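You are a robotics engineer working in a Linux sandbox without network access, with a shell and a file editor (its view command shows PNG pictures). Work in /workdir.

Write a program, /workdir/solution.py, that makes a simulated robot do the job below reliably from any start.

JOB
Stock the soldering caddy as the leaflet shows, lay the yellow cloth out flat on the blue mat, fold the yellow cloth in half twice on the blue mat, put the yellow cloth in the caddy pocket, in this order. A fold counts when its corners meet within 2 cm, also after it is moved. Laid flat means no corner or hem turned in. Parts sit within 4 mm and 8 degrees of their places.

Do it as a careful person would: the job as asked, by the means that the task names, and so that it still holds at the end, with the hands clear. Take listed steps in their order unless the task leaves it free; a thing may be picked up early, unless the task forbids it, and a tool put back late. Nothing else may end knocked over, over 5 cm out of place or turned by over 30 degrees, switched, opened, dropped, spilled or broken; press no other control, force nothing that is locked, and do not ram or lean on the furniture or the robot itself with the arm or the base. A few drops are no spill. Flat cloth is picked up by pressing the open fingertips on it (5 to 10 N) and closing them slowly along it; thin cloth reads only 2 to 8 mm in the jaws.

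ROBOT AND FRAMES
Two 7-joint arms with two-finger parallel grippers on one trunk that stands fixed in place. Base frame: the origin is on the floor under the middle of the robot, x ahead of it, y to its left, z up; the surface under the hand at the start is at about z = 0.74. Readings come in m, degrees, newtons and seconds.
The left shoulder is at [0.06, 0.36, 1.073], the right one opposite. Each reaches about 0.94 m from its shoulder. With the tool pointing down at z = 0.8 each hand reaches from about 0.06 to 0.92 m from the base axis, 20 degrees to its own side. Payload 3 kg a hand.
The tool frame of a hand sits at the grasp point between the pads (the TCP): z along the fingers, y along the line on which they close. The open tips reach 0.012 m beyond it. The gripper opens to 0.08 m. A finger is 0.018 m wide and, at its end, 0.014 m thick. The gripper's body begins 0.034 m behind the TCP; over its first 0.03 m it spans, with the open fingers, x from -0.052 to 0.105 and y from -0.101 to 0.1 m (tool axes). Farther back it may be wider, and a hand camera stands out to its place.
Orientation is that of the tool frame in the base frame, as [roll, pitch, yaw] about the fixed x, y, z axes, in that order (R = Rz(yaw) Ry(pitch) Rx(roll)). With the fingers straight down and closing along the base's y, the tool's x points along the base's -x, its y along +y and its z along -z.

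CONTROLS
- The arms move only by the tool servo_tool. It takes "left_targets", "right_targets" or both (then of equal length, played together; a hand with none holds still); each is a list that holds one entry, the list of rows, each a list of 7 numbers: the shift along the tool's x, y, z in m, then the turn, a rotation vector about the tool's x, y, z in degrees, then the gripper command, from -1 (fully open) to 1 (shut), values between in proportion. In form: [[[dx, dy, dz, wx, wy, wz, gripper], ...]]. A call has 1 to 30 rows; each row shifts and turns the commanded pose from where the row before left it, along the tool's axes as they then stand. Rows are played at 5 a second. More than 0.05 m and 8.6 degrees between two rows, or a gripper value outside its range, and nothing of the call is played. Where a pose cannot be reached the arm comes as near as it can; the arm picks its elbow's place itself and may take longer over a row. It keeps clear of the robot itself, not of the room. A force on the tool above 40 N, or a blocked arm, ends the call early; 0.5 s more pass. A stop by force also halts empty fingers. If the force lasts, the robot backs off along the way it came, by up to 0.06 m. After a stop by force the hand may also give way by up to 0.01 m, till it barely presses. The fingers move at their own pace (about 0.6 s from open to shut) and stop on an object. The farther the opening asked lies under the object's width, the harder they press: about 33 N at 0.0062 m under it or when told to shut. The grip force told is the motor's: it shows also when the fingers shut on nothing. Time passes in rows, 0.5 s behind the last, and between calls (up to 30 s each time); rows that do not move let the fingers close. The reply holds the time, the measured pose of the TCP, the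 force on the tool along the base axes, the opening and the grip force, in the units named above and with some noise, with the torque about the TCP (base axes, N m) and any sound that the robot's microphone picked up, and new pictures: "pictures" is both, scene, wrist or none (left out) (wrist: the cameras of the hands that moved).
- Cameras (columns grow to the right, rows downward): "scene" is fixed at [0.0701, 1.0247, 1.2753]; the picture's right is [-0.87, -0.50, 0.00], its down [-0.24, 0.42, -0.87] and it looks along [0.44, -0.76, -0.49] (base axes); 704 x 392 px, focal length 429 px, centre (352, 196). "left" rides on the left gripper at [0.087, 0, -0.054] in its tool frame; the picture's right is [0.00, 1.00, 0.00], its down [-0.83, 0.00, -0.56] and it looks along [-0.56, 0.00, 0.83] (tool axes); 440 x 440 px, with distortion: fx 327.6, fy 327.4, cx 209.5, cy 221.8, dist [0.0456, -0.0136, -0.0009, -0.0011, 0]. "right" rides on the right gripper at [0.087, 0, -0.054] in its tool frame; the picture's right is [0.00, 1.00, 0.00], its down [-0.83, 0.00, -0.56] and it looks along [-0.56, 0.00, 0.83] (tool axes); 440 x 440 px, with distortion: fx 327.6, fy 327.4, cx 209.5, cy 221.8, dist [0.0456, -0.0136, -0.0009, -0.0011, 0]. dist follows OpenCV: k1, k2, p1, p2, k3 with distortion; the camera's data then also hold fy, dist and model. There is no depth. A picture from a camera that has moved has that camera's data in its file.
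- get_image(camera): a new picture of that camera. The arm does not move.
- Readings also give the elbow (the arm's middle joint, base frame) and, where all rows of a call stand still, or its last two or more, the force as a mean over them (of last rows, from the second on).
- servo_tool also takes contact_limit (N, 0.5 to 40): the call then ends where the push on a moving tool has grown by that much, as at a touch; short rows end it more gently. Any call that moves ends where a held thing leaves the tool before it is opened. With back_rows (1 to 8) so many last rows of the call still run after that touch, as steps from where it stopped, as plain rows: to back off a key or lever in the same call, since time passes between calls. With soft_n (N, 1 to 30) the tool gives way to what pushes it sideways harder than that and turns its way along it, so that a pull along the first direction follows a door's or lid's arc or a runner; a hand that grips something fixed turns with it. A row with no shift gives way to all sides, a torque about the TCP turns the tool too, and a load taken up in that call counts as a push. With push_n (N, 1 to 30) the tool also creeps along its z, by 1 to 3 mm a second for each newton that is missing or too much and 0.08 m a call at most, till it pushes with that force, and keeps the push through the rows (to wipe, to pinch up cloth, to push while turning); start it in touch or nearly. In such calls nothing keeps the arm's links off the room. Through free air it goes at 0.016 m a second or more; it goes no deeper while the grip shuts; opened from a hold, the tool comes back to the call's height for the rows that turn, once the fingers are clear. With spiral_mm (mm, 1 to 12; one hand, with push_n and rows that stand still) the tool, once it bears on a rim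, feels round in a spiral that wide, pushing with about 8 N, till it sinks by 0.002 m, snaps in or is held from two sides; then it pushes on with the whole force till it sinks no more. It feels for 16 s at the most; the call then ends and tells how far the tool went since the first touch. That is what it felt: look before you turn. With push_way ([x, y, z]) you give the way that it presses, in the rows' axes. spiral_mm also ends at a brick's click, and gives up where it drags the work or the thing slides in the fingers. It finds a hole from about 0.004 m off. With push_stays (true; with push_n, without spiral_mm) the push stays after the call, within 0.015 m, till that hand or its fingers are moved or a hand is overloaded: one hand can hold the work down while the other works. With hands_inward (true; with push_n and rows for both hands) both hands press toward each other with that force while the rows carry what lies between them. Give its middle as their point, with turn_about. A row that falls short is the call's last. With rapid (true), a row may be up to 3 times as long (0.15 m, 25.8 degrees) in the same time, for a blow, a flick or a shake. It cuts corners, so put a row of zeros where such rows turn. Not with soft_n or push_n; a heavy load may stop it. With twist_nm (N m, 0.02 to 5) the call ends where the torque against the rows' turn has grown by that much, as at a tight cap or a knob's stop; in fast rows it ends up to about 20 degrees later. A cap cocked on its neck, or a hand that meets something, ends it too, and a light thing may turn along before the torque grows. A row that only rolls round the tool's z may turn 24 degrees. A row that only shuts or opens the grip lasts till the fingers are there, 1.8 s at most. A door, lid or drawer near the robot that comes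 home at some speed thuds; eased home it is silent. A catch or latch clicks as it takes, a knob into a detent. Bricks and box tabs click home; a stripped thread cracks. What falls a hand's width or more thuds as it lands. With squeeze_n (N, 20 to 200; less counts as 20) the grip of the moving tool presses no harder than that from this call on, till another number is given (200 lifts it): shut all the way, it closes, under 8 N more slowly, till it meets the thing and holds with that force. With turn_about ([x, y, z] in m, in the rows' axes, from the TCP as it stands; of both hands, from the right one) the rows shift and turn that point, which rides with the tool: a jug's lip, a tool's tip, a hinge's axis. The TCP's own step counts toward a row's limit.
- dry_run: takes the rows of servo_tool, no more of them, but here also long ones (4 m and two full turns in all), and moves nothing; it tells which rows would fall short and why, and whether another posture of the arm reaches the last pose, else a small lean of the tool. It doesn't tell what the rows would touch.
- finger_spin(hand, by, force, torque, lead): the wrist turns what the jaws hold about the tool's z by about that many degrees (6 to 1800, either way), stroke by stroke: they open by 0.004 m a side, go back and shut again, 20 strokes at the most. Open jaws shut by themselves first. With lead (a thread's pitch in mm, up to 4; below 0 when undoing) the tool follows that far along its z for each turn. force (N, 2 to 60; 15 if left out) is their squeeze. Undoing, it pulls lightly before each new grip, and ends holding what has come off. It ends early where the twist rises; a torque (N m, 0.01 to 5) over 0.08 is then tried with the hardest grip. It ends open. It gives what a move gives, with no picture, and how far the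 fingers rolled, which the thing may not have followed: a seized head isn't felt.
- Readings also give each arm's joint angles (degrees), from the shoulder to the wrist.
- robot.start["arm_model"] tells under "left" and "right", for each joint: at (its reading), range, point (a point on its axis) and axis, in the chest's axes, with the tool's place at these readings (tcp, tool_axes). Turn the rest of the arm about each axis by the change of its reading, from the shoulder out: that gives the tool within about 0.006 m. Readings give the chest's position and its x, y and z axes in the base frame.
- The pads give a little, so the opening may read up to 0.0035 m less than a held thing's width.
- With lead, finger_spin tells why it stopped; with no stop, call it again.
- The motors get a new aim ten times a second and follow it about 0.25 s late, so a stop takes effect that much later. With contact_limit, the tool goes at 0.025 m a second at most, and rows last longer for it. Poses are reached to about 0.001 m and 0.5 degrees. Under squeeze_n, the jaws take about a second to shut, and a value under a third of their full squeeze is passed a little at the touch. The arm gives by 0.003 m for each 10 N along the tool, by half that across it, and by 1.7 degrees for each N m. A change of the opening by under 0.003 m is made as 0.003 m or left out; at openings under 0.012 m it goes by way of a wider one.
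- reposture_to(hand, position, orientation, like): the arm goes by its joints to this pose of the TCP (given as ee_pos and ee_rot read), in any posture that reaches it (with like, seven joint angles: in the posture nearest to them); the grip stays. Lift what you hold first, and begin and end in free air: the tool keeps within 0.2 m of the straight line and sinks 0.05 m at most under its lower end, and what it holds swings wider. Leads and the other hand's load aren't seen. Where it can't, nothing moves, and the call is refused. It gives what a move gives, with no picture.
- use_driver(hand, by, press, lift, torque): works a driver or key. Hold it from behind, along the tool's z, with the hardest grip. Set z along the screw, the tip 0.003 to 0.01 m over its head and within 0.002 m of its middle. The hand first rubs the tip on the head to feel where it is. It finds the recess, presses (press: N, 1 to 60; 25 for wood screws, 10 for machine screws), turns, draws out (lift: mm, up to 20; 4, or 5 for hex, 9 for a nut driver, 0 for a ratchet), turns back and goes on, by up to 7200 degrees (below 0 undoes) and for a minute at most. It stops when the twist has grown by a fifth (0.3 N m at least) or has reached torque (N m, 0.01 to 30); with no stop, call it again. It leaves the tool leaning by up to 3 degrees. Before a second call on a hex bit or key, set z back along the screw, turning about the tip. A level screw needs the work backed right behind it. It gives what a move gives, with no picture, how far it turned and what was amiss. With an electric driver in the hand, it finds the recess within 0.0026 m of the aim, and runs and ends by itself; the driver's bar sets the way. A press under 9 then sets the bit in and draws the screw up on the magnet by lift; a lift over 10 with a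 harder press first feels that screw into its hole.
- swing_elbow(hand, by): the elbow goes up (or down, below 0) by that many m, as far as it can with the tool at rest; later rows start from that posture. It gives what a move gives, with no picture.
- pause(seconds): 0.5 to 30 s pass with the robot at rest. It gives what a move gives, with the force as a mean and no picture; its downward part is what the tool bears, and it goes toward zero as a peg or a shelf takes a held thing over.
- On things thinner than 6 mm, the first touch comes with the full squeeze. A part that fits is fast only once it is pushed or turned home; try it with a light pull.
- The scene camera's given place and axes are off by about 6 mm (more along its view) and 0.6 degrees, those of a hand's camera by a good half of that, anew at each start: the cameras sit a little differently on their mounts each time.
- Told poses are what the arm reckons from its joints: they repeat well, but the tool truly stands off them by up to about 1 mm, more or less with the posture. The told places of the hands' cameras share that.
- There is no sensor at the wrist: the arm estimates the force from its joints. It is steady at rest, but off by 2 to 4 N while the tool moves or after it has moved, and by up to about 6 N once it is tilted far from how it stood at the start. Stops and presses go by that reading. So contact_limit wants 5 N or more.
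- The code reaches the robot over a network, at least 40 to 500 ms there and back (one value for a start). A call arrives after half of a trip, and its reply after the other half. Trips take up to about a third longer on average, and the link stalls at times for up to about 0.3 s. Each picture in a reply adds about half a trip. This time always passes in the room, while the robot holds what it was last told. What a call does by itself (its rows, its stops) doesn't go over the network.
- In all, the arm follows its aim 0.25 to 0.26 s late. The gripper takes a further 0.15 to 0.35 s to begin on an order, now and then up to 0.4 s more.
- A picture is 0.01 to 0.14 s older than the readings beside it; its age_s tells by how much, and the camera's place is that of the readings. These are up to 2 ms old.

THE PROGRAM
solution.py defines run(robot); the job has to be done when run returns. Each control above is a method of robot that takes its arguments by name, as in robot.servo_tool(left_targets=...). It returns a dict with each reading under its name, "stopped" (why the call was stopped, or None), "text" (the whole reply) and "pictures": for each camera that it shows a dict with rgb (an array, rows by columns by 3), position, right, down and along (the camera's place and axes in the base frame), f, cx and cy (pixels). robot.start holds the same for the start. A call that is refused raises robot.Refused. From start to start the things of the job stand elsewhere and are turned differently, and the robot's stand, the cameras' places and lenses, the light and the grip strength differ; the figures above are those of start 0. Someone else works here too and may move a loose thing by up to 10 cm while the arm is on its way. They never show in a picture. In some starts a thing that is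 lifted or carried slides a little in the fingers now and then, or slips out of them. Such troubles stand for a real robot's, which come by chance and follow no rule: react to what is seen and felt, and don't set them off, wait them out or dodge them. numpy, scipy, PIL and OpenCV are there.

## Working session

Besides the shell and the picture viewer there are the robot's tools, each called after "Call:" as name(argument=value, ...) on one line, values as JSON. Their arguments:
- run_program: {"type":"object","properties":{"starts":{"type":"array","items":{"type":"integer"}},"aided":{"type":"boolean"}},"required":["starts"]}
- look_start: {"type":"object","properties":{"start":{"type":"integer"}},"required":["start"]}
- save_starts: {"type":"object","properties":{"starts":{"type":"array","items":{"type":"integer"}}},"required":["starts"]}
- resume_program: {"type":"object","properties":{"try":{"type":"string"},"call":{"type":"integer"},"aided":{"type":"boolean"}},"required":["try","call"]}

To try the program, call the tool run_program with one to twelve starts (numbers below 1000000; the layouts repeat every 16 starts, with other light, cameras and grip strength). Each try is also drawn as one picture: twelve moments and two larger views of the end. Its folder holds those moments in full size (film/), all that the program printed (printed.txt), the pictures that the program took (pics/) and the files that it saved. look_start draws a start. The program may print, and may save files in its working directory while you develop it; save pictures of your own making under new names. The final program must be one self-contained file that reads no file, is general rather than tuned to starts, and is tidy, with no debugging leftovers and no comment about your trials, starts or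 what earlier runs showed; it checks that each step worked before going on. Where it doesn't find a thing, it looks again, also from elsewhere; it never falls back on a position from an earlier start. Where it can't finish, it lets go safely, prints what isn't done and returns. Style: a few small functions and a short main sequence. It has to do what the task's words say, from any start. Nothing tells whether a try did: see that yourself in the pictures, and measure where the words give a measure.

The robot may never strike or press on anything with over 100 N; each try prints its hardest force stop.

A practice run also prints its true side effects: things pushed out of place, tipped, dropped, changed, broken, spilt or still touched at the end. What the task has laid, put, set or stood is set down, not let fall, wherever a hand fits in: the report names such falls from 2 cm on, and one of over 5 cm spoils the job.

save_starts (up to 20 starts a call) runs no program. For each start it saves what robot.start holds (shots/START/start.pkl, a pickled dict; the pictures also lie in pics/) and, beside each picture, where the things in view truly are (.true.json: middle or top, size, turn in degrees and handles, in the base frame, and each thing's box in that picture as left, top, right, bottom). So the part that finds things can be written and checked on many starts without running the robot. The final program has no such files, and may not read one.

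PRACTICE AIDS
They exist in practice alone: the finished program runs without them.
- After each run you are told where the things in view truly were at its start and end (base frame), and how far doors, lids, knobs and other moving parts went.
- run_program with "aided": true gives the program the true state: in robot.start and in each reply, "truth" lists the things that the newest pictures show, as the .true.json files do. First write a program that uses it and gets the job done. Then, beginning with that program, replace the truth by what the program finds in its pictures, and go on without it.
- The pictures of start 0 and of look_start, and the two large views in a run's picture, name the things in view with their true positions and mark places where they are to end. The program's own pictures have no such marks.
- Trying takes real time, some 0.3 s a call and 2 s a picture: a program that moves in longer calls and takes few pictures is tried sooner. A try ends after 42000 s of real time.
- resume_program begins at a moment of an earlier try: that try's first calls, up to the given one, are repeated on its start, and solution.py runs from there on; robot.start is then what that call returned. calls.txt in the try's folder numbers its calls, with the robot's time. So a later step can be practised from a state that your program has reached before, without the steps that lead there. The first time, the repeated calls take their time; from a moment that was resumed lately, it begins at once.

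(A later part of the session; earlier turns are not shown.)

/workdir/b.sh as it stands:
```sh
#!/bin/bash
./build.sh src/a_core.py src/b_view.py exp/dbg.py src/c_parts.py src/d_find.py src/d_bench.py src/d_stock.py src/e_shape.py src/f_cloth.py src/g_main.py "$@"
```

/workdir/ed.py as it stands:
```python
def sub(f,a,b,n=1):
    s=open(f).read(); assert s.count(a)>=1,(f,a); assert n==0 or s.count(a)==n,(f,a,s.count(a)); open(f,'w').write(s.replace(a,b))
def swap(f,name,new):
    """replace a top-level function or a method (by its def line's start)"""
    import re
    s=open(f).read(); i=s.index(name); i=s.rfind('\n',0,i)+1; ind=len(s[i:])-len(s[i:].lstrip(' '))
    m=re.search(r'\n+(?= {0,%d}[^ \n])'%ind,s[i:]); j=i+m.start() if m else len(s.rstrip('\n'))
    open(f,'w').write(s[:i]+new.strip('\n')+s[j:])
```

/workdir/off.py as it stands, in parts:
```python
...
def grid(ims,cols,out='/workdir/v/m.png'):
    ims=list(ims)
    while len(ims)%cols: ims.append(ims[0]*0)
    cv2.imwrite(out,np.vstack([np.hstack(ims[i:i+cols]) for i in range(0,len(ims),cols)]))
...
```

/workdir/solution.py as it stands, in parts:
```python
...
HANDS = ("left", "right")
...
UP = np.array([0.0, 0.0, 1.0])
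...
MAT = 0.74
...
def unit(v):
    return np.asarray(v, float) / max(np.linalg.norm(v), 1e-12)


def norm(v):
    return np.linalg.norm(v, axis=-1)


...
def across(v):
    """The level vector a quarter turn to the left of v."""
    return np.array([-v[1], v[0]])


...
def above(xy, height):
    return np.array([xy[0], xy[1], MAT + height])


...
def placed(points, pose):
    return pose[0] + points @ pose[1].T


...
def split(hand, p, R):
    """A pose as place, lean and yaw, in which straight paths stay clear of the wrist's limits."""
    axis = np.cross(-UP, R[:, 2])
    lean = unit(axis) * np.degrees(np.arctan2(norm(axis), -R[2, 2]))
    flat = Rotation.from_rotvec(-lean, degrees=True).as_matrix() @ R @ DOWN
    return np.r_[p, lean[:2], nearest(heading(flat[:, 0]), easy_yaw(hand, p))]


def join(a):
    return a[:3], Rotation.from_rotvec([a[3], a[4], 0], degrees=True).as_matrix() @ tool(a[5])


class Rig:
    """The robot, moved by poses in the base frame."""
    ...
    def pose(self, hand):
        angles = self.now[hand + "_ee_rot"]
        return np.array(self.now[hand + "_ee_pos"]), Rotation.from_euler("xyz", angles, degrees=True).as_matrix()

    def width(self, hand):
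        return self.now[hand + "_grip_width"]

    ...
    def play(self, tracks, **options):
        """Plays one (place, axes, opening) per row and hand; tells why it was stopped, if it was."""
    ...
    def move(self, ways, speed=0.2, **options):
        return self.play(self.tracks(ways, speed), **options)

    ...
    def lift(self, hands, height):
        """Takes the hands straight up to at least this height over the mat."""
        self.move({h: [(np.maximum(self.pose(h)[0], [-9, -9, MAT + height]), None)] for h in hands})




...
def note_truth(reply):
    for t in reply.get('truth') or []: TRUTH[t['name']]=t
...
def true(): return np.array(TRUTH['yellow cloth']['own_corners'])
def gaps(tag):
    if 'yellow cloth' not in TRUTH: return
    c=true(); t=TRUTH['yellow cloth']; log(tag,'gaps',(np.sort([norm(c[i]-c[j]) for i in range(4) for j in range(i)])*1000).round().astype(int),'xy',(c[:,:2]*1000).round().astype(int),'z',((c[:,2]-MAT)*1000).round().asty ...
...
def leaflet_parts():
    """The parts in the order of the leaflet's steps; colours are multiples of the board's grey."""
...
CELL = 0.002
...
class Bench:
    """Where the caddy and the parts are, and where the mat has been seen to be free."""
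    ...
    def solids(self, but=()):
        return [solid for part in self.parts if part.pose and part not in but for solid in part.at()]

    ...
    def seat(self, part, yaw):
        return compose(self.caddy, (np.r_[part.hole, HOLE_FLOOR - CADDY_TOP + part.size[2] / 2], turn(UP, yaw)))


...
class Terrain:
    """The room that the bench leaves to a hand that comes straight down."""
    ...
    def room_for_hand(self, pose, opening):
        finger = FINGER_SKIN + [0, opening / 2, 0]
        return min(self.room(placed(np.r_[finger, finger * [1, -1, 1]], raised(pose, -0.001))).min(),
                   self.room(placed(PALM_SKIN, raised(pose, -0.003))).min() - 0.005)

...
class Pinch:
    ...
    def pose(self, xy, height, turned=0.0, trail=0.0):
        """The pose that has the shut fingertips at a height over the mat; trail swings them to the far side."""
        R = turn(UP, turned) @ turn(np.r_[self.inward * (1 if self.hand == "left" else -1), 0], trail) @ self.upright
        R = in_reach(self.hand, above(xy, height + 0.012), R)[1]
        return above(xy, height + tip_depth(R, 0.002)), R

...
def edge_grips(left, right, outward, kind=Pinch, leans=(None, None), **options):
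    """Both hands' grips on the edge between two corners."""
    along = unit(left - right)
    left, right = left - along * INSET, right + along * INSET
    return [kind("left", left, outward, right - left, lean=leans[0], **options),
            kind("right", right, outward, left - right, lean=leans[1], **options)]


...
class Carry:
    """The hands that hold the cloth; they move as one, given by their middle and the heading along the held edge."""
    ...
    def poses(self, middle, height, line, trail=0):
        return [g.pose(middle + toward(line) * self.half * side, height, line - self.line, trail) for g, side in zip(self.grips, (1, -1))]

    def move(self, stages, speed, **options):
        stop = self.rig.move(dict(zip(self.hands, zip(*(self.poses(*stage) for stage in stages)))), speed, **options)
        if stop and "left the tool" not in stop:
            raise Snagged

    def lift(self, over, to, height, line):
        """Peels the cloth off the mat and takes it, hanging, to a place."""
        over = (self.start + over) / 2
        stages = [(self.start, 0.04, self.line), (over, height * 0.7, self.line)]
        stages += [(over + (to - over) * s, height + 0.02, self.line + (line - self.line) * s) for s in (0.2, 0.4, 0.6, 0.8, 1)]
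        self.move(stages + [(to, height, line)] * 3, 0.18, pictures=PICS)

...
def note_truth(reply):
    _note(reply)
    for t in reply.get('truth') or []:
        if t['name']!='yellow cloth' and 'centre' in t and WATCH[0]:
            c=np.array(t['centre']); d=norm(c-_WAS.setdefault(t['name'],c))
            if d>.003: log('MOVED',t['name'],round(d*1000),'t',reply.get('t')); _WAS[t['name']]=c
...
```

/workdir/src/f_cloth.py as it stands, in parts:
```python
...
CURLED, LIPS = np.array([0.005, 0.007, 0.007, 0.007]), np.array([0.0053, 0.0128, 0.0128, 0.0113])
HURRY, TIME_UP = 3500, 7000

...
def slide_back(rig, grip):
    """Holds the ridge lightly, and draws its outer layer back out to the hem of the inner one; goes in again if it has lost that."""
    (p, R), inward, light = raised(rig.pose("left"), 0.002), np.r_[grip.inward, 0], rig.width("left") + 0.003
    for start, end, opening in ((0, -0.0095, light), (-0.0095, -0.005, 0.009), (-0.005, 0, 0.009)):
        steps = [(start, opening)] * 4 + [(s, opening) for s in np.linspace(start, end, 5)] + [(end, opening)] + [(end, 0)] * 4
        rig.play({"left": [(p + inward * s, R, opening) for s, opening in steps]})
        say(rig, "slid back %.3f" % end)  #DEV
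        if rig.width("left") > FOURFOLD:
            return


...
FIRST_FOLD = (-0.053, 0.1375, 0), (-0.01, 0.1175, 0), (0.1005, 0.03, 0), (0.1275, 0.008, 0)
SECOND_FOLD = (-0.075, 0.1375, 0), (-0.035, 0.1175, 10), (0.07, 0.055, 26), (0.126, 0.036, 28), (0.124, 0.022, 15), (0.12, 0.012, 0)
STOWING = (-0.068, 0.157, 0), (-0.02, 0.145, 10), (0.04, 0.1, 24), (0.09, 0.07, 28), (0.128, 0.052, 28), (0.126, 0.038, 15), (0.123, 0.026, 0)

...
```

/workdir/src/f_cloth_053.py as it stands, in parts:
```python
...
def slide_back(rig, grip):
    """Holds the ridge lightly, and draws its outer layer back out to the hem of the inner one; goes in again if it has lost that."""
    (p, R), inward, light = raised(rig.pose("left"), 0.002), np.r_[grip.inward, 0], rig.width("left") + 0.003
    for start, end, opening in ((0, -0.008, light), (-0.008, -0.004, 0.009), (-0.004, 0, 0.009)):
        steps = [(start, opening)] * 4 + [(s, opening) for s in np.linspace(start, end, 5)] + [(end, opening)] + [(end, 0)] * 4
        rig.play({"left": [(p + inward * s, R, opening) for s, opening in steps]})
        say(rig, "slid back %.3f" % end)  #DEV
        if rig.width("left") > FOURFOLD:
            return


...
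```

```bash
cd /workdir && for s in 055_start855 055_start857 055_start862 054_start836 054_start842; do echo == $s; awk '/^ONCE/{on=1} /^state/{on=0} on' runs/$s/log.txt | grep -v "folded?\|SHORT\|^close" | cut -c1-170 | sed 's/ real [0-9]*//; s/ F \[[^]]*\]//g' | head -34; done
```

```text
== 055_start855
ONCE gaps [6, 14, 290, 295, 295, 299] xy [[529, -122], [368, -369], [366, -373], [528, -127]] z [14, 7, 3, 1] top 15 open 0.52
  hem shown [-2.5, -1.5] 516.9
  hem shown [8.5, 9.0] 519.6
  hem shown [11.5, 12.0] 522.2
shut inside t 544.1 | l [0.4502, -0.2483, 0.7569] w 0.005 | r [0.5518, -0.3126, 0.7564] w 0.0021
slid back -0.009 t 548.0 | l [0.4408, -0.244, 0.7562] w 0.0026 | r [0.5518, -0.3126, 0.7563] w 0.0021
slid back -0.005 t 556.3 | l [0.4457, -0.2446, 0.7587] w 0.0029 | r [0.5518, -0.3126, 0.7563] w 0.0021
slid back 0.000 t 560.1 | l [0.4506, -0.2485, 0.7583] w 0.0027 | r [0.5518, -0.3126, 0.7563] w 0.0021
pinched HemRidge 2 stretch [0.18 0.1 ] t 560.1 | l [0.4506, -0.2485, 0.7583] w 0.0027 | r [0.5518, -0.3126, 0.7563] w 0.00
  PINCH FAILED
ONCE gaps [5, 10, 262, 263, 264, 264] xy [[515, -133], [378, -357], [373, -356], [517, -135]] z [11, 6, 4, 1] top 30 open 0.46
== 055_start857
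ONCE gaps [2, 4, 298, 298, 299, 299] xy [[517, -113], [353, -362], [354, -364], [518, -114]] z [7, 6, 3, 5] top 9 open 0.52
  hem shown [-1.5, -1.0] 648.9
  hem shown [7.5, 6.5] 651.3
  hem shown [13.5, 13.0] 653.6
shut inside t 675.8 | l [0.4391, -0.2404, 0.756] w 0.0031 | r [0.5393, -0.3054, 0.7564] w 0.0055
slid back -0.009 t 679.8 | l [0.4313, -0.2355, 0.7571] w 0.0034 | r [0.5393, -0.3054, 0.7564] w 0.0055
pinched HemRidge 2 stretch [0.17 0.09] t 679.8 | l [0.4313, -0.2355, 0.7571] w 0.0034 | r [0.5393, -0.3054, 0.7564] w 0.00
  STOP 684.8 stopped in row 5 (left hand): the force on the tool changed by as much as was asked; the c
tightened 0.129 to 0.126 t 684.8 | l [0.5623, -0.1132, 0.8999] w 0.0031 | r [0.6479, -0.2135, 0.9003] w 0.0021
hanging gaps [5, 14, 21, 24, 34, 37] xy [[586, -113], [558, -137], [570, -131], [584, -116]] z [14, 16, 13, 11] top 163 open 0.1
comb gaps [2, 6, 20, 21, 22, 23] xy [[553, -138], [540, -156], [546, -157], [553, -139]] z [7, 1, 1, 5] top 77 open 0.23
draped gaps [2, 5, 20, 21, 22, 22] xy [[518, -166], [506, -184], [511, -185], [519, -167]] z [6, 1, 1, 4] top 31 open 0.25
TWICE gaps [2, 5, 20, 22, 22, 23] xy [[518, -165], [506, -184], [511, -185], [518, -166]] z [6, 1, 1, 4] top 28 open 0.27
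RESULT False 704.0
ONCE gaps [4, 10, 293, 296, 296, 298] xy [[356, -360], [518, -116], [518, -113], [355, -363]] z [11, 3, 1, 1] top 11 open 0.51
  hem shown [-1.0, -0.0] 980.8
  hem shown [9.0, 9.5] 983.2
  hem shown [12.5, 13.0] 985.5
shut inside t 1005.5 | l [0.4375, -0.2385, 0.7563] w 0.0057 | r [0.5401, -0.305, 0.7564] w 0.0021
slid back -0.009 t 1009.2 | l [0.4296, -0.2333, 0.7571] w 0.0021 | r [0.5401, -0.305, 0.7564] w 0.0021
slid back -0.005 t 1013.1 | l [0.433, -0.2354, 0.7585] w 0.0021 | r [0.5401, -0.305, 0.7564] w 0.0021
slid back 0.000 t 1017.1 | l [0.4374, -0.2381, 0.7576] w 0.0021 | r [0.5401, -0.305, 0.7564] w 0.0021
pinched HemRidge 2 stretch [0.17 0.09] t 1017.1 | l [0.4374, -0.2381, 0.7576] w 0.0021 | r [0.5401, -0.305, 0.7564] w 0.002
  PINCH FAILED
ONCE gaps [8, 10, 260, 263, 266, 268] xy [[364, -347], [511, -132], [507, -123], [360, -347]] z [8, 3, 1, 1] top 34 open 0.46
ONCE gaps [8, 24, 281, 281, 297, 297] xy [[516, -116], [375, -359], [352, -364], [514, -115]] z [1, 3, 3, 9] top 10 open 0.52
  unwind right [-2.8, -17.6, -34.3, 129.9, -10.6, 65.5, -31.4] [-40.7, -14.8, 0.8, 130.7, 0.3, 64.1, -40.1]
  hem shown [-2.5, -2.5] 1293.5
  hem shown [7.5, 8.0] 1295.8
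  hem shown [11.5, 12.0] 1298.2
shut inside t 1317.4 | l [0.4364, -0.2433, 0.7564] w 0.0052 | r [0.5411, -0.3072, 0.7562] w 0.0021
slid back -0.009 t 1321.3 | l [0.4284, -0.2377, 0.7552] w 0.0023 | r [0.5412, -0.3072, 0.7562] w 0.0021
slid back -0.005 t 1325.1 | l [0.4316, -0.2398, 0.7591] w 0.0023 | r [0.5412, -0.3072, 0.7562] w 0.0021
slid back 0.000 t 1333.4 | l [0.4367, -0.2432, 0.7582] w 0.0029 | r [0.5412, -0.3072, 0.7562] w 0.0021
== 055_start862
ONCE gaps [4, 4, 295, 296, 296, 297] xy [[538, -112], [357, -346], [354, -345], [541, -115]] z [2, 6, 3, 1] top 15 open 0.51
  hem shown [-2.5, -2.0] 358.5
  hem shown [6.5, 8.0] 360.8
  hem shown [13.0, 13.0] 363.2
shut inside t 379.3 | l [0.4488, -0.2348, 0.7561] w 0.0032 | r [0.545, -0.3077, 0.7571] w 0.0022
slid back -0.009 t 383.1 | l [0.4419, -0.2302, 0.7565] w 0.0029 | r [0.545, -0.3077, 0.7571] w 0.0022
slid back -0.005 t 386.9 | l [0.443, -0.2305, 0.7561] w 0.0029 | r [0.545, -0.3077, 0.7571] w 0.0022
slid back 0.000 t 390.8 | l [0.4494, -0.235, 0.7581] w 0.0029 | r [0.545, -0.3077, 0.7571] w 0.0022
pinched HemRidge 2 stretch [0.17 0.09] t 390.8 | l [0.4494, -0.235, 0.7581] w 0.0029 | r [0.545, -0.3077, 0.7571] w 0.0022
  PINCH FAILED
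ONCE gaps [3, 12, 244, 244, 247, 247] xy [[528, -124], [369, -313], [360, -305], [525, -125]] z [2, 5, 3, 1] top 26 open 0.44
ONCE gaps [11, 16, 289, 290, 297, 298] xy [[539, -118], [364, -349], [352, -349], [542, -121]] z [22, 15, 4, 12] top 22 open 0.51
  hem shown [-2.5, -2.5] 1018.6
  hem shown [6.5, 7.5] 1020.9
  hem shown [12.5, 13.0] 1023.2
  STOP 1036.9 stopped in row 14 (right hand): the held thing left the tool; the commanded pose is now th
shut inside t 1038.9 | l [0.4472, -0.237, 0.7574] w 0.0022 | r [0.5436, -0.3101, 0.7577] w 0.0019
  REGRIP left
shut inside t 1047.5 | l [0.452, -0.2417, 0.7574] w 0.0035 | r [0.5436, -0.3101, 0.7577] w 0.0019
slid back -0.009 t 1051.5 | l [0.4453, -0.2356, 0.7575] w 0.0035 | r [0.5435, -0.31, 0.7577] w 0.0019
pinched HemRidge 2 stretch [0.17 0.08] t 1051.5 | l [0.4453, -0.2356, 0.7575] w 0.0035 | r [0.5435, -0.31, 0.7577] w 0.001
  STOP 1057.3 stopped in row 4 (left hand): the force on the tool changed by as much as was asked; the c
tightened 0.123 to 0.121 t 1057.3 | l [0.73, -0.1679, 0.8996] w 0.0035 | r [0.7751, -0.2861, 0.9005] w 0.0019
hanging gaps [24, 34, 37, 42, 46, 58] xy [[746, -147], [709, -169], [720, -160], [754, -159]] z [32, 48, 9, 13] top 172 open 0.1
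comb gaps [7, 18, 20, 40, 56, 57] xy [[688, -170], [651, -185], [705, -172], [707, -175]] z [8, 2, 1, 7] top 86 open 0.22
draped gaps [7, 20, 21, 36, 53, 53] xy [[641, -183], [609, -199], [659, -185], [661, -188]] z [9, 9, 1, 7] top 40 open 0.24
TWICE gaps [6, 18, 20, 37, 53, 53] xy [[642, -183], [609, -199], [659, -185], [661, -188]] z [8, 9, 1, 6] top 33 open 0.27
RESULT False 1077.0
== 054_start836
ONCE gaps [4, 5, 293, 296, 298, 300] xy [[543, -105], [363, -342], [363, -345], [541, -109]] z [3, 4, 1, 1] top 12 open 0.51
  hem shown [-1.0, -1.0] 456.2
  hem shown [9.5, 9.5] 458.9
  hem shown [11.5, 11.5] 461.5
shut inside t 480.3 | l [0.4545, -0.2254, 0.7571] w 0.0036 | r [0.5535, -0.3002, 0.7568] w 0.0023
slid back -0.009 t 484.5 | l [0.4456, -0.2195, 0.7558] w 0.0021 | r [0.5535, -0.3001, 0.7568] w 0.0021
slid back -0.005 t 488.6 | l [0.4505, -0.2223, 0.7594] w 0.0023 | r [0.5535, -0.3001, 0.7568] w 0.0021
slid back 0.000 t 497.0 | l [0.4545, -0.2257, 0.7595] w 0.0025 | r [0.5535, -0.3001, 0.7568] w 0.0021
pinched HemRidge 2 stretch [0.16 0.1 ] t 497.0 | l [0.4545, -0.2257, 0.7595] w 0.0025 | r [0.5535, -0.3001, 0.7568] w 0
  PINCH FAILED
ONCE gaps [4, 4, 265, 265, 268, 268] xy [[533, -117], [371, -327], [368, -328], [530, -115]] z [3, 4, 1, 1] top 26 open 0.47
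ONCE gaps [25, 247, 265, 268, 280, 287] xy [[633, -252], [444, -46], [456, -27], [370, -281]] z [1, 1, 13, 14] top 43 open 0.55
== 054_start842
ONCE gaps [4, 8, 294, 296, 297, 299] xy [[348, -424], [498, -168], [497, -165], [350, -422]] z [2, 3, 6, 10] top 11 open 0.51
  hem shown [-4.5, -4.0] 344.2
  hem shown [0.5, 1.5] 349.8
  hem shown [11.0, 11.5] 352.9
shut inside t 375.4 | l [0.4265, -0.2941, 0.7561] w 0.0051 | r [0.5316, -0.3551, 0.7563] w 0.0022
slid back -0.009 t 379.6 | l [0.4194, -0.2891, 0.7559] w 0.0038 | r [0.5316, -0.3551, 0.7563] w 0.0022
pinched HemRidge 2 stretch [0.21 0.08] t 379.6 | l [0.4194, -0.2891, 0.7559] w 0.0038 | r [0.5316, -0.3551, 0.7563] w 0.0022
  STOP 386.2 stopped in row 5 (right hand): the force on the tool changed by as much as was asked; the 
tightened 0.130 to 0.131 t 386.2 | l [0.6665, -0.1747, 0.9004] w 0.0038 | r [0.7363, -0.2927, 0.8989] w 0.0022
hanging gaps [13, 17, 19, 23, 35, 37] xy [[650, -177], [663, -180], [684, -176], [651, -193]] z [14, 12, 20, 19] top 163 open 0.09
comb gaps [7, 9, 12, 12, 14, 16] xy [[641, -190], [646, -191], [642, -198], [637, -203]] z [2, 7, 11, 1] top 78 open 0.22
draped gaps [6, 7, 11, 11, 13, 15] xy [[602, -211], [606, -212], [603, -218], [598, -223]] z [2, 7, 10, 1] top 31 open 0.24
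TWICE gaps [6, 7, 11, 13, 13, 15] xy [[602, -211], [606, -212], [603, -217], [598, -223]] z [2, 7, 11, 1] top 21 open 0.26
OPENCORNER [12.5, 7.5, 0.0, 0.0] true [2.0, 7.0, 11.0, 1.0]
lip grip 4 t 423.4 | l [0.4976, -0.284, 0.7634] w 0.0043 | r [0.564, -0.394, 0.765] w 0.003
stack gaps [5, 7, 10, 14, 16, 17] xy [[606, -212], [611, -213], [609, -216], [598, -223]] z [1, 6, 10, 1] top 23 open 0.25
carried gaps [13, 14, 17, 25, 28, 37] xy [[624, 60], [638, 50], [649, 51], [613, 54]] z [49, 49, 58, 52] top 200 open 0.07
down gaps [5, 7, 10, 11, 11, 12] xy [[559, 62], [562, 55], [556, 56], [554, 60]] z [16, 22, 25, 15] top 38 open 0.23
  unwind left [-42.9, -21.4, 50.5, 141.1, 20.2, 54.9, -66.5] [8.9, -13.9, 0.1, 142.1, 0.1, 51.7, -51.1]
  unwind right [69.1, 37.8, -41.3, 78.4, 18.8, 100.4, -12.7] [39.2, 31.0, 0.4, 79.3, -0.2, 97.5, 0.2]
POCKET gaps [5, 7, 10, 11, 11, 12] xy [[560, 62], [563, 55], [557, 56], [555, 60]] z [16, 22, 25, 15] top 28 open 0.25
  inside 0.0849
RESULT True 449.6
ONCE gaps [9, 23, 279, 282, 297, 299] xy [[499, -163], [369, -413], [348, -421], [501, -167]] z [1, 1, 4, 9] top 14 open 0.51
  hem shown [-3.5, -3.0] 1140.7
  hem shown [-0.5, -0.5] 1146.3
  hem shown [10.0, 9.5] 1149.4
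  hem shown [12.5, 12.5] 1152.4
shut inside t 1177.3 | l [0.4269, -0.2936, 0.7559] w 0.0041 | r [0.5318, -0.3545, 0.7566] w 0.0046
slid back -0.009 t 1181.2 | l [0.4191, -0.2884, 0.7564] w 0.0019 | r [0.5318, -0.3545, 0.7566] w 0.0046
slid back -0.005 t 1185.1 | l [0.422, -0.2911, 0.7579] w 0.0022 | r [0.5318, -0.3545, 0.7566] w 0.0046
slid back 0.000 t 1189.2 | l [0.4278, -0.2937, 0.7579] w 0.0024 | r [0.5318, -0.3545, 0.7566] w 0.0046
pinched HemRidge 2 stretch [0.22 0.08] t 1189.2 | l [0.4278, -0.2937, 0.7579] w 0.0024 | r [0.5318, -0.3545, 0.7566] w 0.0
  PINCH FAILED
```

```bash
cd /workdir && python3 t_track2.py 055 849 862 857 853 854 859 | cut -c1-100
```

```text
849 [4 1 1 1]
   hanging  u[30,5,-5,-6]       v[-20,1,-1,-12]     z[10,-2,2,14]      
   comb     u[2,0,0,-10]        v[-11,3,-3,-41]     z[11,1,1,13]       
   draped   u[-6,1,-1,-39]      v[-11,2,-2,-21]     z[15,1,1,8]        
   TWICE    u[-6,1,-1,-39]      v[-10,2,-2,-20]     z[16,1,1,8]        
   TWICE    u[-5,1,-1,-38]      v[-10,2,-2,-19]     z[17,2,1,9]        
   stack    u[-4,2,-2,-38]      v[-10,2,-2,-19]     z[17,2,1,9]        
   carried  u[24,4,-4,0]        v[-12,0,0,-12]      z[8,-1,1,14]       
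   down     u[-6,2,-2,-10]      v[-6,0,0,-4]        z[26,20,15,18]     
   POCKET   u[-5,2,-2,-11]      v[-8,0,0,-4]        z[26,20,15,18]     
862 [1 1 1 3]
862 [1 1 1 3]
862 [2 3 3 7]
   hanging  u[13,16,-16,-30]    v[9,-5,5,1]         z[21,2,-2,37]      
   comb     u[-18,1,-1,-55]     v[4,-2,2,-12]       z[8,7,1,2]         
   draped   u[-17,0,0,-52]      v[10,-2,2,6]        z[9,7,1,9]         
   TWICE    u[-16,0,0,-52]      v[9,-2,2,6]         z[8,6,1,9]         
857 [1 1 1 5]
   hanging  u[14,10,-10,-23]    v[2,1,-1,2]         z[2,-1,1,4]        
   comb     u[4,4,-4,-10]       v[10,9,-9,-8]       z[7,5,1,1]         
   draped   u[9,9,-9,-12]       v[6,4,-4,0]         z[6,4,1,1]         
   TWICE    u[9,9,-9,-12]       v[6,5,-5,-1]        z[6,4,1,1]         
857 [1 8 8 7]
857 [1 8 8 7]
857 [5 7 1 1]
857 [5 7 1 1]
853 [6 5 1 4]
   hanging  u[19,14,-14,-6]     v[-19,2,-2,-16]     z[6,0,0,2]         
   comb     u[6,3,-3,-2]        v[-14,2,-2,-22]     z[10,2,1,1]        
   draped   u[-1,3,-3,-7]       v[-15,2,-2,-20]     z[11,1,1,1]        
   TWICE    u[-1,2,-2,-7]       v[-14,2,-2,-18]     z[11,1,1,1]        
   stack    u[-1,3,-3,-10]      v[-15,1,-1,-11]     z[10,1,1,1]        
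   carried  u[20,6,-6,-6]       v[-9,7,-7,-8]       z[6,-1,1,-1]       
   down     u[-2,2,-2,-5]       v[-10,8,-8,-8]      z[26,15,16,15]     
   POCKET   u[0,2,-2,-4]        v[-10,7,-7,-8]      z[26,15,16,15]     
854 [2 1 4 2]
   hanging  u[18,6,-6,-12]      v[-11,1,-1,-12]     z[5,0,0,5]         
   comb     u[4,2,-2,-10]       v[-8,2,-2,-12]      z[6,3,1,1]         
   draped   u[0,1,-1,-11]       v[-10,1,-1,-7]      z[8,5,1,1]         
   TWICE    u[-1,2,-2,-11]      v[-9,2,-2,-8]       z[8,5,1,1]         
   stack    u[0,2,-2,-14]       v[-11,2,-2,-6]      z[8,4,1,1]         
   carried  u[16,4,-4,-8]       v[-16,2,-2,-12]     z[6,0,0,6]         
   down     u[-2,0,0,-18]       v[-8,4,-4,-8]       z[21,19,15,15]     
   POCKET   u[-2,0,0,-19]       v[-8,4,-4,-8]       z[21,19,15,15]     
859 [6 7 1 1]
   hanging  u[22,7,-7,-5]       v[-9,2,-2,-6]       z[8,2,-2,4]        
   comb     u[0,-2,2,-6]        v[-5,5,-5,-11]      z[13,1,1,1]        
   draped   u[-1,0,0,-9]        v[-5,5,-5,-6]       z[14,1,1,1]        
   TWICE    u[1,0,0,-9]         v[-4,5,-5,-6]       z[14,1,1,1]        
   stack    u[2,1,-1,-11]       v[-5,5,-5,-6]       z[13,1,1,1]        
   carried  u[21,5,-5,-6]       v[-5,6,-6,-5]       z[7,1,-1,4]        
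   down     u[-1,0,0,-11]       v[-4,6,-6,-4]       z[27,15,15,15]     
   POCKET   u[-1,0,0,-11]       v[-3,6,-6,-4]       z[27,15,15,15]     
```

```bash
cd /workdir
cat > /tmp/e.py <<'EOF'
from ed import *
f='src/f_cloth.py'
sub(f,'((0, -0.0095, light), (-0.0095, -0.005, 0.009), (-0.005, 0, 0.009))','((0, -0.008, light), (-0.008, -0.004, 0.009), (-0.004, 0, 0.009))')
sub(f,'HURRY, TIME_UP = 3500, 7000','HURRY, TIME_UP = 4000, 9000')
EOF
PYTHONPATH=. python3 /tmp/e.py; cat exp/r9.py; sed -n 262,282p src/f_cloth.py; for s in 053_start827 054_start835 055_start854 054_start833; do echo $s; grep -m1 SETUP runs/$s/log.txt; grep "lip grip 4\|RESULT" runs/$s/log.txt | cut -c1-200| head -3; done; head -3 runs/054_start835/calls.txt | cut -c1-200
```

```text
SETUP[734]=([0.4862, 0.205, 0.772], [0.0012, 0.0024, 0.0009, -0.0003, -0.0006, 0.0087], [0.0004, -0.0018, -0.0031, 0.0024, -0.0008, 0.0023]); MINE=734
def side(rig,middle,yaw,d=.22,h=.16):
    rig.travel('right',*in_reach('right',*camera_at(above(middle-toward(yaw)*d,h+.1),yaw,-4))); rig.view('right'); say(rig,'SIDE',['right']); cl('side')
def run(robot):
    rig,bench,terrain=resume(robot); c=bench.corner; log("  place [0.31, -0.2] 30.0 x")
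    log('close',[[0.687, -0.103, 0.741], [0.745, -0.389, 0.741], [0.455, -0.451, 0.741], [0.401, -0.163, 0.747]],'open 1.0')
    strip,stack=(c+[.185,-.205],toward(55)),(c+[.31,-.2],toward(30))
    bench.free|=bench.grid[...,0]<c[0]+.42; terrain=Terrain(bench,bench.solids())
    shape=look_at_cloth(rig,bench,strip[0],.003); gaps('ONCE')
    if fold_again(rig,terrain,shape,strip[1],stack): log(into_pocket(rig,terrain,stack))
    say(rig,'END')
LIGHT,BACK=.006,.008; FOURFOLD=.001; TWOFOLD=.001
        self.line = nearest(heading(places[0] - places[-1] if self.half else across(grips[0].normal)), 80)

    def poses(self, middle, height, line, trail=0):
        return [g.pose(middle + toward(line) * self.half * side, height, line - self.line, trail) for g, side in zip(self.grips, (1, -1))]

    def move(self, stages, speed, **options):
        stop = self.rig.move(dict(zip(self.hands, zip(*(self.poses(*stage) for stage in stages)))), speed, **options)
        if stop and "left the tool" not in stop:
            raise Snagged

    def lift(self, over, to, height, line):
        """Peels the cloth off the mat and takes it, hanging, to a place."""
        over = (self.start + over) / 2
        stages = [(self.start, 0.04, self.line), (over, height * 0.7, self.line)]
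        stages += [(over + (to - over) * s, height + 0.02, self.line + (line - self.line) * s) for s in (0.2, 0.4, 0.6, 0.8, 1)]
        self.move(stages + [(to, height, line)] * 3, 0.18, pictures=PICS)

    def tighten(self, middle, height, line, most):
        """Parts the hands, each by so much at the most, till the cloth between them is taut."""
        track, before = [], self.half
        for self.half in np.arange(before, np.clip(0.139, before, before + most) + 0.003, 0.0017):
053_start827
SETUP 827 ([0.5332, 0.2555, 0.7721], [-0.0017, -0.0005, 0.0006, -0.0023, 0.0001, -0.0055], [-0.0008, 0.0025, 0.0036, 0.0011, -0.0018, 0.0015])
lip grip 4 t 347.1 real 575 | l [0.5553, -0.1939, 0.7625] F [-1.4, -1.1, 0.7] w 0.0041 | r [0.6021, -0.3134, 0.7654] F [1.0, 3.5, 0.6] w 0.0027
RESULT True 368.1
RESULT False 1716.0
054_start835
SETUP 835 ([0.4852, 0.2046, 0.7719], [-0.0005, -0.0002, 0.001, -0.0003, 0.0034, 0.0034], [0.001, 0.0026, 0.0025, 0.0002, 0.0029, 0.0011])
lip grip 4 t 754.8 real 1713 | l [0.466, -0.2434, 0.7652] F [-0.6, 0.5, 2.1] w 0.0038 | r [0.5103, -0.362, 0.7656] F [-2.9, -0.6, 2.0] w 0.0032
RESULT True 783.7
055_start854
SETUP 854 ([0.5351, 0.1548, 0.7719], [-0.005, 0.0016, -0.0002, -0.0014, -0.0009, 0.0047], [-0.0011, -0.0036, 0.0053, -0.0049, 0.0008, -0.003])
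lip grip 4 t 1164.3 real 2533 | l [0.5132, -0.2707, 0.7623] F [0.1, -0.6, -0.3] w 0.0061 | r [0.5619, -0.3907, 0.7639] F [-1.1, 2.4, 2.2] w 0.0031
RESULT False 1191.7
054_start833
SETUP 833 ([0.5351, 0.3041, 0.772], [0.0025, -0.0034, -0.0021, -0.0028, 0.0035, -0.0003], [0.0018, -0.0001, -0.0036, 0.0009, 0.0026, 0.0007])
lip grip 4 t 607.0 real 1517 | l [0.5287, -0.1699, 0.7632] F [-2.0, -1.0, 1.2] w 0.006 | r [0.6134, -0.2654, 0.7647] F [-0.3, 0.4, 1.0] w 0.0044
RESULT True 631.6
1 0.9 s servo_tool
2 4.8 s servo_tool
3 7.7 s reposture_to
```

```bash
cd /workdir && grep -l "def resume" exp/*.py; grep -A12 "def resume" $(grep -l "def resume" exp/*.py | head -1) | cut -c1-200; grep " 347.1 s" runs/053_start827/calls.txt;  grep " 754.8 s" runs/054_start835/calls.txt; grep " 1164.3 s" runs/055_start854/calls.txt
```

```text
exp/res.py
def resume(robot):
    rig=Rig(robot); v=rig.view('right'); b=np.array(TRUTH['yellow cloth']['centre'])
    key=START if START in SETUP else min(SETUP,key=lambda s:abs(s-MINE))
    c,rig.mount['left'],rig.mount['right']=map(np.array,SETUP[key]); import warnings; warnings.simplefilter('ignore'); bench=Bench((c,np.eye(3)),leaflet_parts(),[v]); bench.grey=np.array([90.,90,90])
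    for p in bench.parts: p.pose=bench.seat(p,90)
    v.aim(rig.mount['right']); bench.note(v); bench.free=ndimage.minimum_filter1d(bench.free,25)
    log('resumed',START,key,_os.getcwd(),rig.now['t']); gaps('START')
    return rig,bench,Terrain(bench,bench.solids())
def square(u):
    c=true()[:,:2]; m=c.mean(0); order=[int(np.argmax((c-m)@(a*u+b*across(u)))) for a,b in ((-1,1),(1,1),(1,-1),(-1,-1))]; c=c[order]
    return c,unit(c[1]+c[2]-c[0]-c[3]),order
MINE=525
152 347.1 s servo_tool
286 754.8 s servo_tool
422 1164.3 s servo_tool
```

```bash
cd /workdir && cat > exp/r10.py <<'EOF'
PICS='none'
CAD={827:[0.5332,0.2555,0.7721],835:[0.4852,0.2046,0.7719],854:[0.5351,0.1548,0.7719]}
A=(-0.068,0.157,0),(-0.02,0.145,10)
VARS={
'0 now':A+((0.04,0.1,24),(0.09,0.07,28),(0.128,0.052,28),(0.126,0.038,15),(0.123,0.026,0)),
'1 low':A+((0.04,0.09,24),(0.083,0.058,28),(0.128,0.042,28),(0.127,0.034,15),(0.123,0.026,0)),
'2 fwd':A+((0.04,0.1,24),(0.09,0.07,28),(0.12,0.052,28),(0.125,0.038,15),(0.13,0.026,0)),
'3 lowfwd':A+((0.04,0.09,24),(0.083,0.058,28),(0.118,0.04,28),(0.125,0.033,15),(0.13,0.026,0)),
'4 far':A+((0.04,0.1,24),(0.09,0.07,28),(0.138,0.05,28),(0.137,0.04,15),(0.133,0.026,0)),
'5 lowup':A+((0.03,0.075,14),(0.07,0.05,18),(0.11,0.036,18),(0.128,0.03,12),(0.128,0.026,0)),
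}
def run(robot):
    rig=Rig(robot); note_truth(robot.start); key={347:827,754:835,1164:854}[int(rig.now['t'])]
    bench=Bench.__new__(Bench); bench.caddy=caddy=(np.array(CAD[key]),np.eye(3)); bench.parts=leaflet_parts()
    bench.grid=np.mgrid[-0.36:0.46:CELL,-0.8:0.66:CELL,0:1][...,0].transpose(1,2,0)+above(caddy[0],0); bench.free=bench.grid[...,0]<caddy[0][0]+.24
    bench.corner,bench.pocket=placed(np.array([[-0.185,-0.285,0],[0,-0.164,0]]),caddy)[:,:2]
    for p in bench.parts: p.pose=bench.seat(p,90)
    terrain=Terrain(bench,bench.solids(),10); rig.keep_off=terrain.keep_off; rig.opening={h:0 for h in HANDS}
    l,r=(rig.pose(h)[0][:2] for h in HANDS); u=across(unit(l-r)); grips=edge_grips(l,r,u,Spine,(5,24))
    if SMOKE: return bench,terrain,grips
    rig.play({h:[(*rig.pose(h),0)] for h in HANDS})
    o=np.argsort(-true()[:,2]); gaps('stack')
    carry,hem=Carry(rig,grips),bench.pocket+[0.07,-0.004]
    def show(tag):
        c=true(); m=c[:,:2].mean(0); print(tag,'u',((c[o,0]-m[0])*1000).round().astype(int).tolist(),'v',((c[o,1]-m[1])*1000).round().astype(int).tolist(),'z',((c[o,2]-MAT)*1000).round().astype(int).tolist(),'x',round((m[0]-bench.pocket[0])*1000),'gap',round(max(norm(a-b) for a in c for b in c)*1000),'w',[rig.width(h) for h in HANDS])
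    carry.lift(carry.start-u*.07,hem-[STOWING[0][0],0],0.19,90)
    for rep in range(REPS):
        for name,S in VARS.items():
            st=[(hem-[a,0],h,90,t) for a,h,t in S]
            try:
                carry.move(st[:5],0.1); show('   mid')
                carry.move(st[5:],0.1); show(name)
                carry.move([(hem-[.1,0],.08,90),(hem-[.03,0],.2,90),(hem+[.068,0],.21,90)]+[(hem+[.068,0],.19,90)]*3,0.18)
            except Snagged: print('snag',name,rig.now['stopped']); return
SMOKE=0; REPS=2
EOF
./b.sh exp/r10.py && cat > /tmp/t.py <<'EOF'
import os; os.chdir('/tmp')
exec(open('/workdir/solution.py').read()); SMOKE=1
class R: start={'t':347.1,'left_grip_width':.004,'right_grip_width':.003,'left_ee_pos':[.5553,-.1939,.7625],'right_ee_pos':[.6021,-.3134,.7654],'left_ee_rot':[180,0,180],'right_ee_rot':[180,0,180]}
bench,terrain,grips=run(R); c=Carry(Rig(R),grips); hem=bench.pocket+[.07,-.004]
for n,S in VARS.items():
    S=np.array(S); T=np.vstack([np.linspace(a,b,6) for a,b in zip(S,S[1:])])
    print(n,np.min([[terrain.room_for_hand((p-.004*UP,Rr),.002) for p,Rr in c.poses(hem-[a,0],h,90,t)] for a,h,t in T[:-4]],0).round(4),np.round([terrain.room_for_hand(p,.028) for p in c.poses(hem-[S[-1][0]+.014,0],*S[-1][1:2],90)],4))
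EOF
python3 /tmp/t.py
```

```text
2108 solution.py
0 now [0.0232 0.027 ] [0.003 0.003]
1 low [0.0216 0.025 ] [0.003 0.003]
2 fwd [0.0232 0.027 ] [-0.001 -0.001]
3 lowfwd [0.0216 0.018 ] [-0.001 -0.001]
4 far [0.021 0.021] [-0.001 -0.001]
5 lowup [0.0124 0.023 ] [-0.001 -0.001]
```

```bash
cd /workdir && python3 - <<'EOF'
s=open('exp/r10.py').read()
s=s.replace("'4 far':A+((0.04,0.1,24),(0.09,0.07,28),(0.138,0.05,28),(0.137,0.04,15),(0.133,0.026,0)),","'4 over':A+((0.04,0.09,24),(0.083,0.058,28),(0.14,0.044,28),(0.134,0.036,15),(0.123,0.026,0)),")
s=s.replace("(0.125,0.038,15),(0.13,0.026,0)","(0.122,0.038,15),(0.124,0.026,0)").replace("(0.125,0.033,15),(0.13,0.026,0)","(0.121,0.033,15),(0.124,0.026,0)").replace("(0.128,0.03,12),(0.128,0.026,0)","(0.124,0.03,12),(0.124,0.026,0)")
open('exp/r10.py','w').write(s)
EOF
./b.sh exp/r10.py && python3 /tmp/t.py
```

```text
2108 solution.py
0 now [0.0232 0.027 ] [0.003 0.003]
1 low [0.0216 0.025 ] [0.003 0.003]
2 fwd [0.02  0.027] [0.003 0.003]
3 lowfwd [0.0184 0.018 ] [0.003 0.003]
4 over [0.023 0.023] [0.003 0.003]
5 lowup [0.0124 0.023 ] [0.003 0.003]
```

Call:
resume_program(try="053_start827", call=152, aided=true)

```text
start 827: the program ran to its end; ended at 451 s after 38 calls; force stops 0; side effects: wiper is still touched; picture: runs/056_start827/film.png
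truly, at the start (base frame, m): cleaner bottle middle [0.631, 0.436, 0.796], turned -90.0 degrees; flux bottle middle [0.69, 0.359, 0.78], turned -88.0 degrees; solder paste jar middle [0.58, 0.371, 0.772], turned -48.0 degrees; solder tube middle [0.55, 0.483, 0.779], turned 134.0 degrees; tip tinner pot middle [0.501, 0.413, 0.767], turned -70.0 degrees; solder mask bottle middle [0.351, 0.442, 0.752], turned -89.0 degrees; swab box middle [0.447, 0.486, 0.778], turned -11.0 degrees; braid box middle [0.38, 0.337, 0.772], turned 28.0 degrees; yellow cloth middle [0.539, -0.233, 0.762], its own corners [[0.631, -0.21, 0.741], [0.572, -0.283, 0.741], [0.487, -0.229, 0.743], [0.584, -0.168, 0.744]], 20% lying open; blue mat top [0.745, 0.145, 0.74], turned 90.0 degrees; caddy pocket top [0.535, 0.091, 0.754], turned -90.0 degrees; soldering caddy middle [0.535, 0.154, 0.761], turned -90.0 degrees; caddy board middle [0.535, 0.22, 0.75], turned -90.0 degrees; caddy leaflet middle [0.836, 0.225, 0.873], turned -91.0 degrees
truly, at the end (base frame, m): cleaner bottle middle [0.631, 0.436, 0.796], turned -90.0 degrees; flux bottle middle [0.69, 0.359, 0.78], turned -88.0 degrees; solder paste jar middle [0.58, 0.371, 0.772], turned -48.0 degrees; solder tube middle [0.55, 0.483, 0.779], turned 134.0 degrees; tip tinner pot middle [0.501, 0.413, 0.767], turned -70.0 degrees; solder mask bottle middle [0.351, 0.442, 0.752], turned -89.0 degrees; swab box middle [0.447, 0.486, 0.778], turned -11.0 degrees; braid box middle [0.38, 0.337, 0.772], turned 28.0 degrees; yellow cloth middle [0.674, 0.07, 0.854], its own corners [[0.664, 0.143, 0.792], [0.693, 0.149, 0.798], [0.688, 0.074, 0.748], [0.672, 0.078, 0.75]], 10% lying open; blue mat top [0.745, 0.145, 0.74], turned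 90.0 degrees; caddy pocket top [0.535, 0.091, 0.754], turned -90.0 degrees; caddy leaflet middle [0.836, 0.225, 0.873], turned -91.0 degrees; soldering caddy middle [0.535, 0.154, 0.761], turned -90.0 degrees; caddy board middle [0.535, 0.22, 0.75], turned -90.0 degrees
truly, parts that move: brown carton left bottom flap turns from 90 (shut) to 0 (open) degrees: 0 at the start, 0 to 0 on the way, 0 at the end; brown carton left wall turns from 90 (shut) to 0 (open) degrees: 2 at the start, 2 to 2 on the way, 2 at the end; brown carton front bottom flap turns from 90 (shut) to 0 (open) degrees: 0 at the start, 0 to 0 on the way, 0 at the end; brown carton left top flap turns from 90 (shut) to 0 (open) degrees: 0 at the start, 0 to 0 on the way, 0 at the end
   mid u [-1, 4, -5, 3] v [-2, 3, -1, -1] z [22, 19, 15, 16] x 66 gap 10 w [0.0037, 0.0027]
0 now u [-1, 5, -8, 3] v [-1, 2, 0, -1] z [22, 19, 15, 15] x 72 gap 14 w [0.0037, 0.0027]
   mid u [-2, 4, -5, 3] v [-1, 4, -3, -1] z [22, 19, 15, 16] x 73 gap 12 w [0.0034, 0.0027]
1 low u [-1, 4, -6, 3] v [-1, 4, -2, -2] z [21, 19, 15, 15] x 73 gap 12 w [0.0034, 0.0027]
   mid u [-3, 5, -6, 3] v [1, 4, -3, -2] z [22, 20, 15, 15] x 74 gap 13 w [0.0034, 0.0024]
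2 fwd u [-2, 5, -6, 4] v [1, 3, -2, -2] z [22, 19, 15, 15] x 74 gap 12 w [0.0034, 0.0024]
   mid u [-4, 4, -4, 4] v [0, 3, -2, -1] z [22, 20, 15, 16] x 84 gap 11 w [0.0034, 0.0024]
3 lowfwd u [-3, 5, -5, 4] v [0, 2, -1, -1] z [22, 19, 15, 16] x 76 gap 11 w [0.0037, 0.0024]
   mid u [-4, 4, -4, 3] v [0, 3, -1, -1] z [22, 20, 15, 16] x 61 gap 10 w [0.0031, 0.0024]
4 over u [1, 7, -12, 5] v [-1, 3, 1, -2] z [20, 17, 15, 15] x 69 gap 19 w [0.0031, 0.0024]
   mid u [-2, 5, -8, 4] v [0, 5, -2, -2] z [22, 19, 15, 15] x 92 gap 15 w [0.0031, 0.0024]
5 lowup u [-2, 5, -8, 4] v [1, 5, -3, -3] z [21, 18, 15, 15] x 75 gap 15 w [0.0031, 0.0024]
   mid u [-4, 5, -7, 4] v [1, 4, -2, -3] z [22, 19, 15, 15] x 68 gap 14 w [0.0031, 0.0024]
0 now u [-3, 6, -8, 5] v [1, 3, -1, -2] z [21, 19, 15, 15] x 74 gap 15 w [0.0031, 0.0024]
   mid u [-4, 6, -6, 5] v [1, 4, -3, -3] z [22, 19, 15, 15] x 76 gap 14 w [0.0031, 0.0024]
1 low u [-4, 6, -8, 5] v [1, 4, -2, -3] z [21, 19, 15, 15] x 74 gap 16 w [0.0031, 0.0024]
   mid u [-5, 6, -8, 6] v [1, 4, -2, -3] z [22, 19, 15, 15] x 79 gap 15 w [0.0027, 0.0024]
2 fwd u [-4, 7, -8, 7] v [1, 3, -1, -3] z [21, 19, 15, 15] x 74 gap 16 w [0.0027, 0.0024]
   mid u [-6, 7, -7, 7] v [0, 3, -1, -3] z [22, 19, 15, 15] x 87 gap 15 w [0.0027, 0.0024]
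3 lowfwd u [-6, 7, -7, 6] v [1, 3, 0, -3] z [22, 19, 15, 15] x 78 gap 15 w [0.0031, 0.002]
   mid u [-7, 7, -6, 6] v [1, 4, -1, -3] z [22, 19, 15, 15] x 63 gap 15 w [0.0027, 0.002]
4 over u [-6, 7, -7, 7] v [1, 4, -1, -3] z [22, 19, 15, 15] x 71 gap 15 w [0.0024, 0.002]
   mid u [-5, 7, -9, 6] v [1, 3, -1, -4] z [22, 18, 15, 15] x 95 gap 17 w [0.0024, 0.002]
5 lowup u [-5, 7, -9, 6] v [2, 2, 0, -4] z [22, 18, 15, 15] x 83 gap 16 w [0.002, 0.002]
```

```bash
cd /workdir
cat > /tmp/e.py <<'EOF'
from ed import *
f='src/f_cloth.py'
sub(f,'SECOND_FOLD = (-0.075, 0.1375, 0), (-0.035, 0.1175, 10), (0.07, 0.055, 26), (0.126, 0.036, 28), (0.124, 0.022, 15), (0.12, 0.012, 0)','SECOND_FOLD = (-0.079, 0.1375, 0), (-0.039, 0.1175, 10), (0.066, 0.055, 26), (0.119, 0.036, 28), (0.121, 0.022, 15), (0.122, 0.012, 0)')
sub(f,'(0.04, 0.1, 24), (0.09, 0.07, 28), (0.128, 0.052, 28), (0.126, 0.038, 15), (0.123, 0.026, 0)','(0.04, 0.09, 24), (0.083, 0.058, 28), (0.121, 0.041, 28), (0.123, 0.033, 15), (0.124, 0.026, 0)')
EOF
PYTHONPATH=. python3 /tmp/e.py
cat > final.py <<'EOF'
import re
head='''"""Stocks the soldering caddy, lays the yellow cloth flat, folds it twice and puts it into the caddy's pocket.

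Everything is found in the hand cameras' pictures. Lengths are in metres and angles in degrees, in the base frame;
a height is one over the mat unless it is said otherwise.
"""
'''
parts=[open('src/%s.py'%n).read().strip('\n') for n in 'a_core b_view c_parts d_find d_bench d_stock e_shape f_cloth g_main'.split()]
s=head+'\n\n\n'.join(parts)+'\n'
s=''.join(l for l in s.splitlines(True) if '#DEV' not in l).replace(', pictures=PICS','')
open('solution.py','w').write(s); print(s.count('\n'),'lines')
EOF
python3 final.py && cat > lint.py <<'EOF'
import ast,re,builtins,symtable
s=open('solution.py').read(); t=ast.parse(s)
names=[n.id for n in ast.walk(t) if isinstance(n,ast.Name) and isinstance(n.ctx,ast.Load)]+[n.attr for n in ast.walk(t) if isinstance(n,ast.Attribute) and isinstance(n.ctx,ast.Load)]
top=symtable.symtable(s,'s','exec'); G={x.get_name() for x in top.get_symbols() if x.is_assigned() or x.is_imported() or x.is_namespace()}
print('unused globals',[g for g in G if g not in names and g!='run'])
print('unused methods',[f.name for c in t.body if isinstance(c,ast.ClassDef) for f in c.body if isinstance(f,ast.FunctionDef) and f.name not in names and not f.name.startswith('__')])
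print('unused attrs',{n.attr for n in ast.walk(t) if isinstance(n,ast.Attribute) and isinstance(n.ctx,ast.Store) and n.attr not in names})
def walk(tb):
    for x in tb.get_symbols():
        if x.is_global() and x.is_referenced() and x.get_name() not in G and not hasattr(builtins,x.get_name()): print('UNDEFINED',tb.get_name(),x.get_name())
    for c in tb.get_children(): walk(c)
walk(top)
for f in ast.walk(t):
    if isinstance(f,ast.FunctionDef):
        used={n.id for n in ast.walk(f) if isinstance(n,ast.Name) and isinstance(n.ctx,ast.Load)}
        st={n.id for n in ast.walk(f) if isinstance(n,ast.Name) and isinstance(n.ctx,ast.Store)}|{a.arg for a in f.args.args}
        u=st-used-{'_','self','attempt'}
        if u: print('unused in',f.name,u)
import collections
d=collections.Counter([n.name for n in t.body if isinstance(n,(ast.FunctionDef,ast.ClassDef))]+[x.id for n in t.body if isinstance(n,ast.Assign) for g in n.targets for x in ast.walk(g) if isinstance(x,ast.Name)])
print('twice',[k for k,v in d.items() if v>1])
print('long',[(i+1,len(l)) for i,l in enumerate(s.split('\n')) if len(l)>150])
print('dev',re.findall(r'\b(?:log|say|gaps|cl|tell|aimed|note_truth|open)\(',s), 'truth' in s)
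EOF
python3 lint.py
```

```text
1977 lines
unused globals []
unused methods []
unused attrs set()
unused in come_over {'R'}
twice []
long [(954, 154), (1699, 151)]
dev ['log(', 'log('] False
```

```bash
cd /workdir && grep -l "Traceback" runs/04[4-9]_start*/log.txt runs/05*_start*/log.txt | head; grep -c SNAGGED runs/05[2-5]_start*/log.txt | grep -v ":0"; sed -n '954p;1699p' solution.py; ls -la --time-style=full-iso runs/056_start827/ | cut -c30-120 | head -8; grep -n "def " t_smoke3.py | head -20
```

```text
runs/052_start806/log.txt:2
runs/052_start807/log.txt:1
runs/052_start813/log.txt:2
runs/053_start826/log.txt:1
    yield [(p, R) for p, R in poses if (norm(p - part.pose[0]) > 0.04 or angle_between(R, lying) > 45) and can_be_raised(terrain, part, (p, R), uprights)]
    rig.go({hand: [(above(grip.end, 0.08), None), in_reach(hand, above(shape.middle, 0.3), grip.R), in_reach(hand, above(end - way * back, 0.38), R)]})

 4096 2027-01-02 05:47:32.535153620 +0000 .
12288 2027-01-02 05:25:51.739098754 +0000 ..
 4201 1970-01-01 00:00:00.000000000 +0000 calls.txt
 4096 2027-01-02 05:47:32.527153619 +0000 film
72987 1970-01-01 00:00:00.000000000 +0000 film.png
  121 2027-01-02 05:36:53.663126673 +0000 log.txt
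 2179 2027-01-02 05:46:49.779151816 +0000 printed.txt
8:def setc(poly,own,z=[.745]*4):
13:    def get_image(s,camera):
24:    def servo_tool(s,**k):
36:def mb(rig):
39:def st(rig,b):
44:def wrap(name,after,before=None):
46:    def g(*a):
54:def draped(rig,grips,hem,way,*a):
59:def pk(rig,b,g,c):
```

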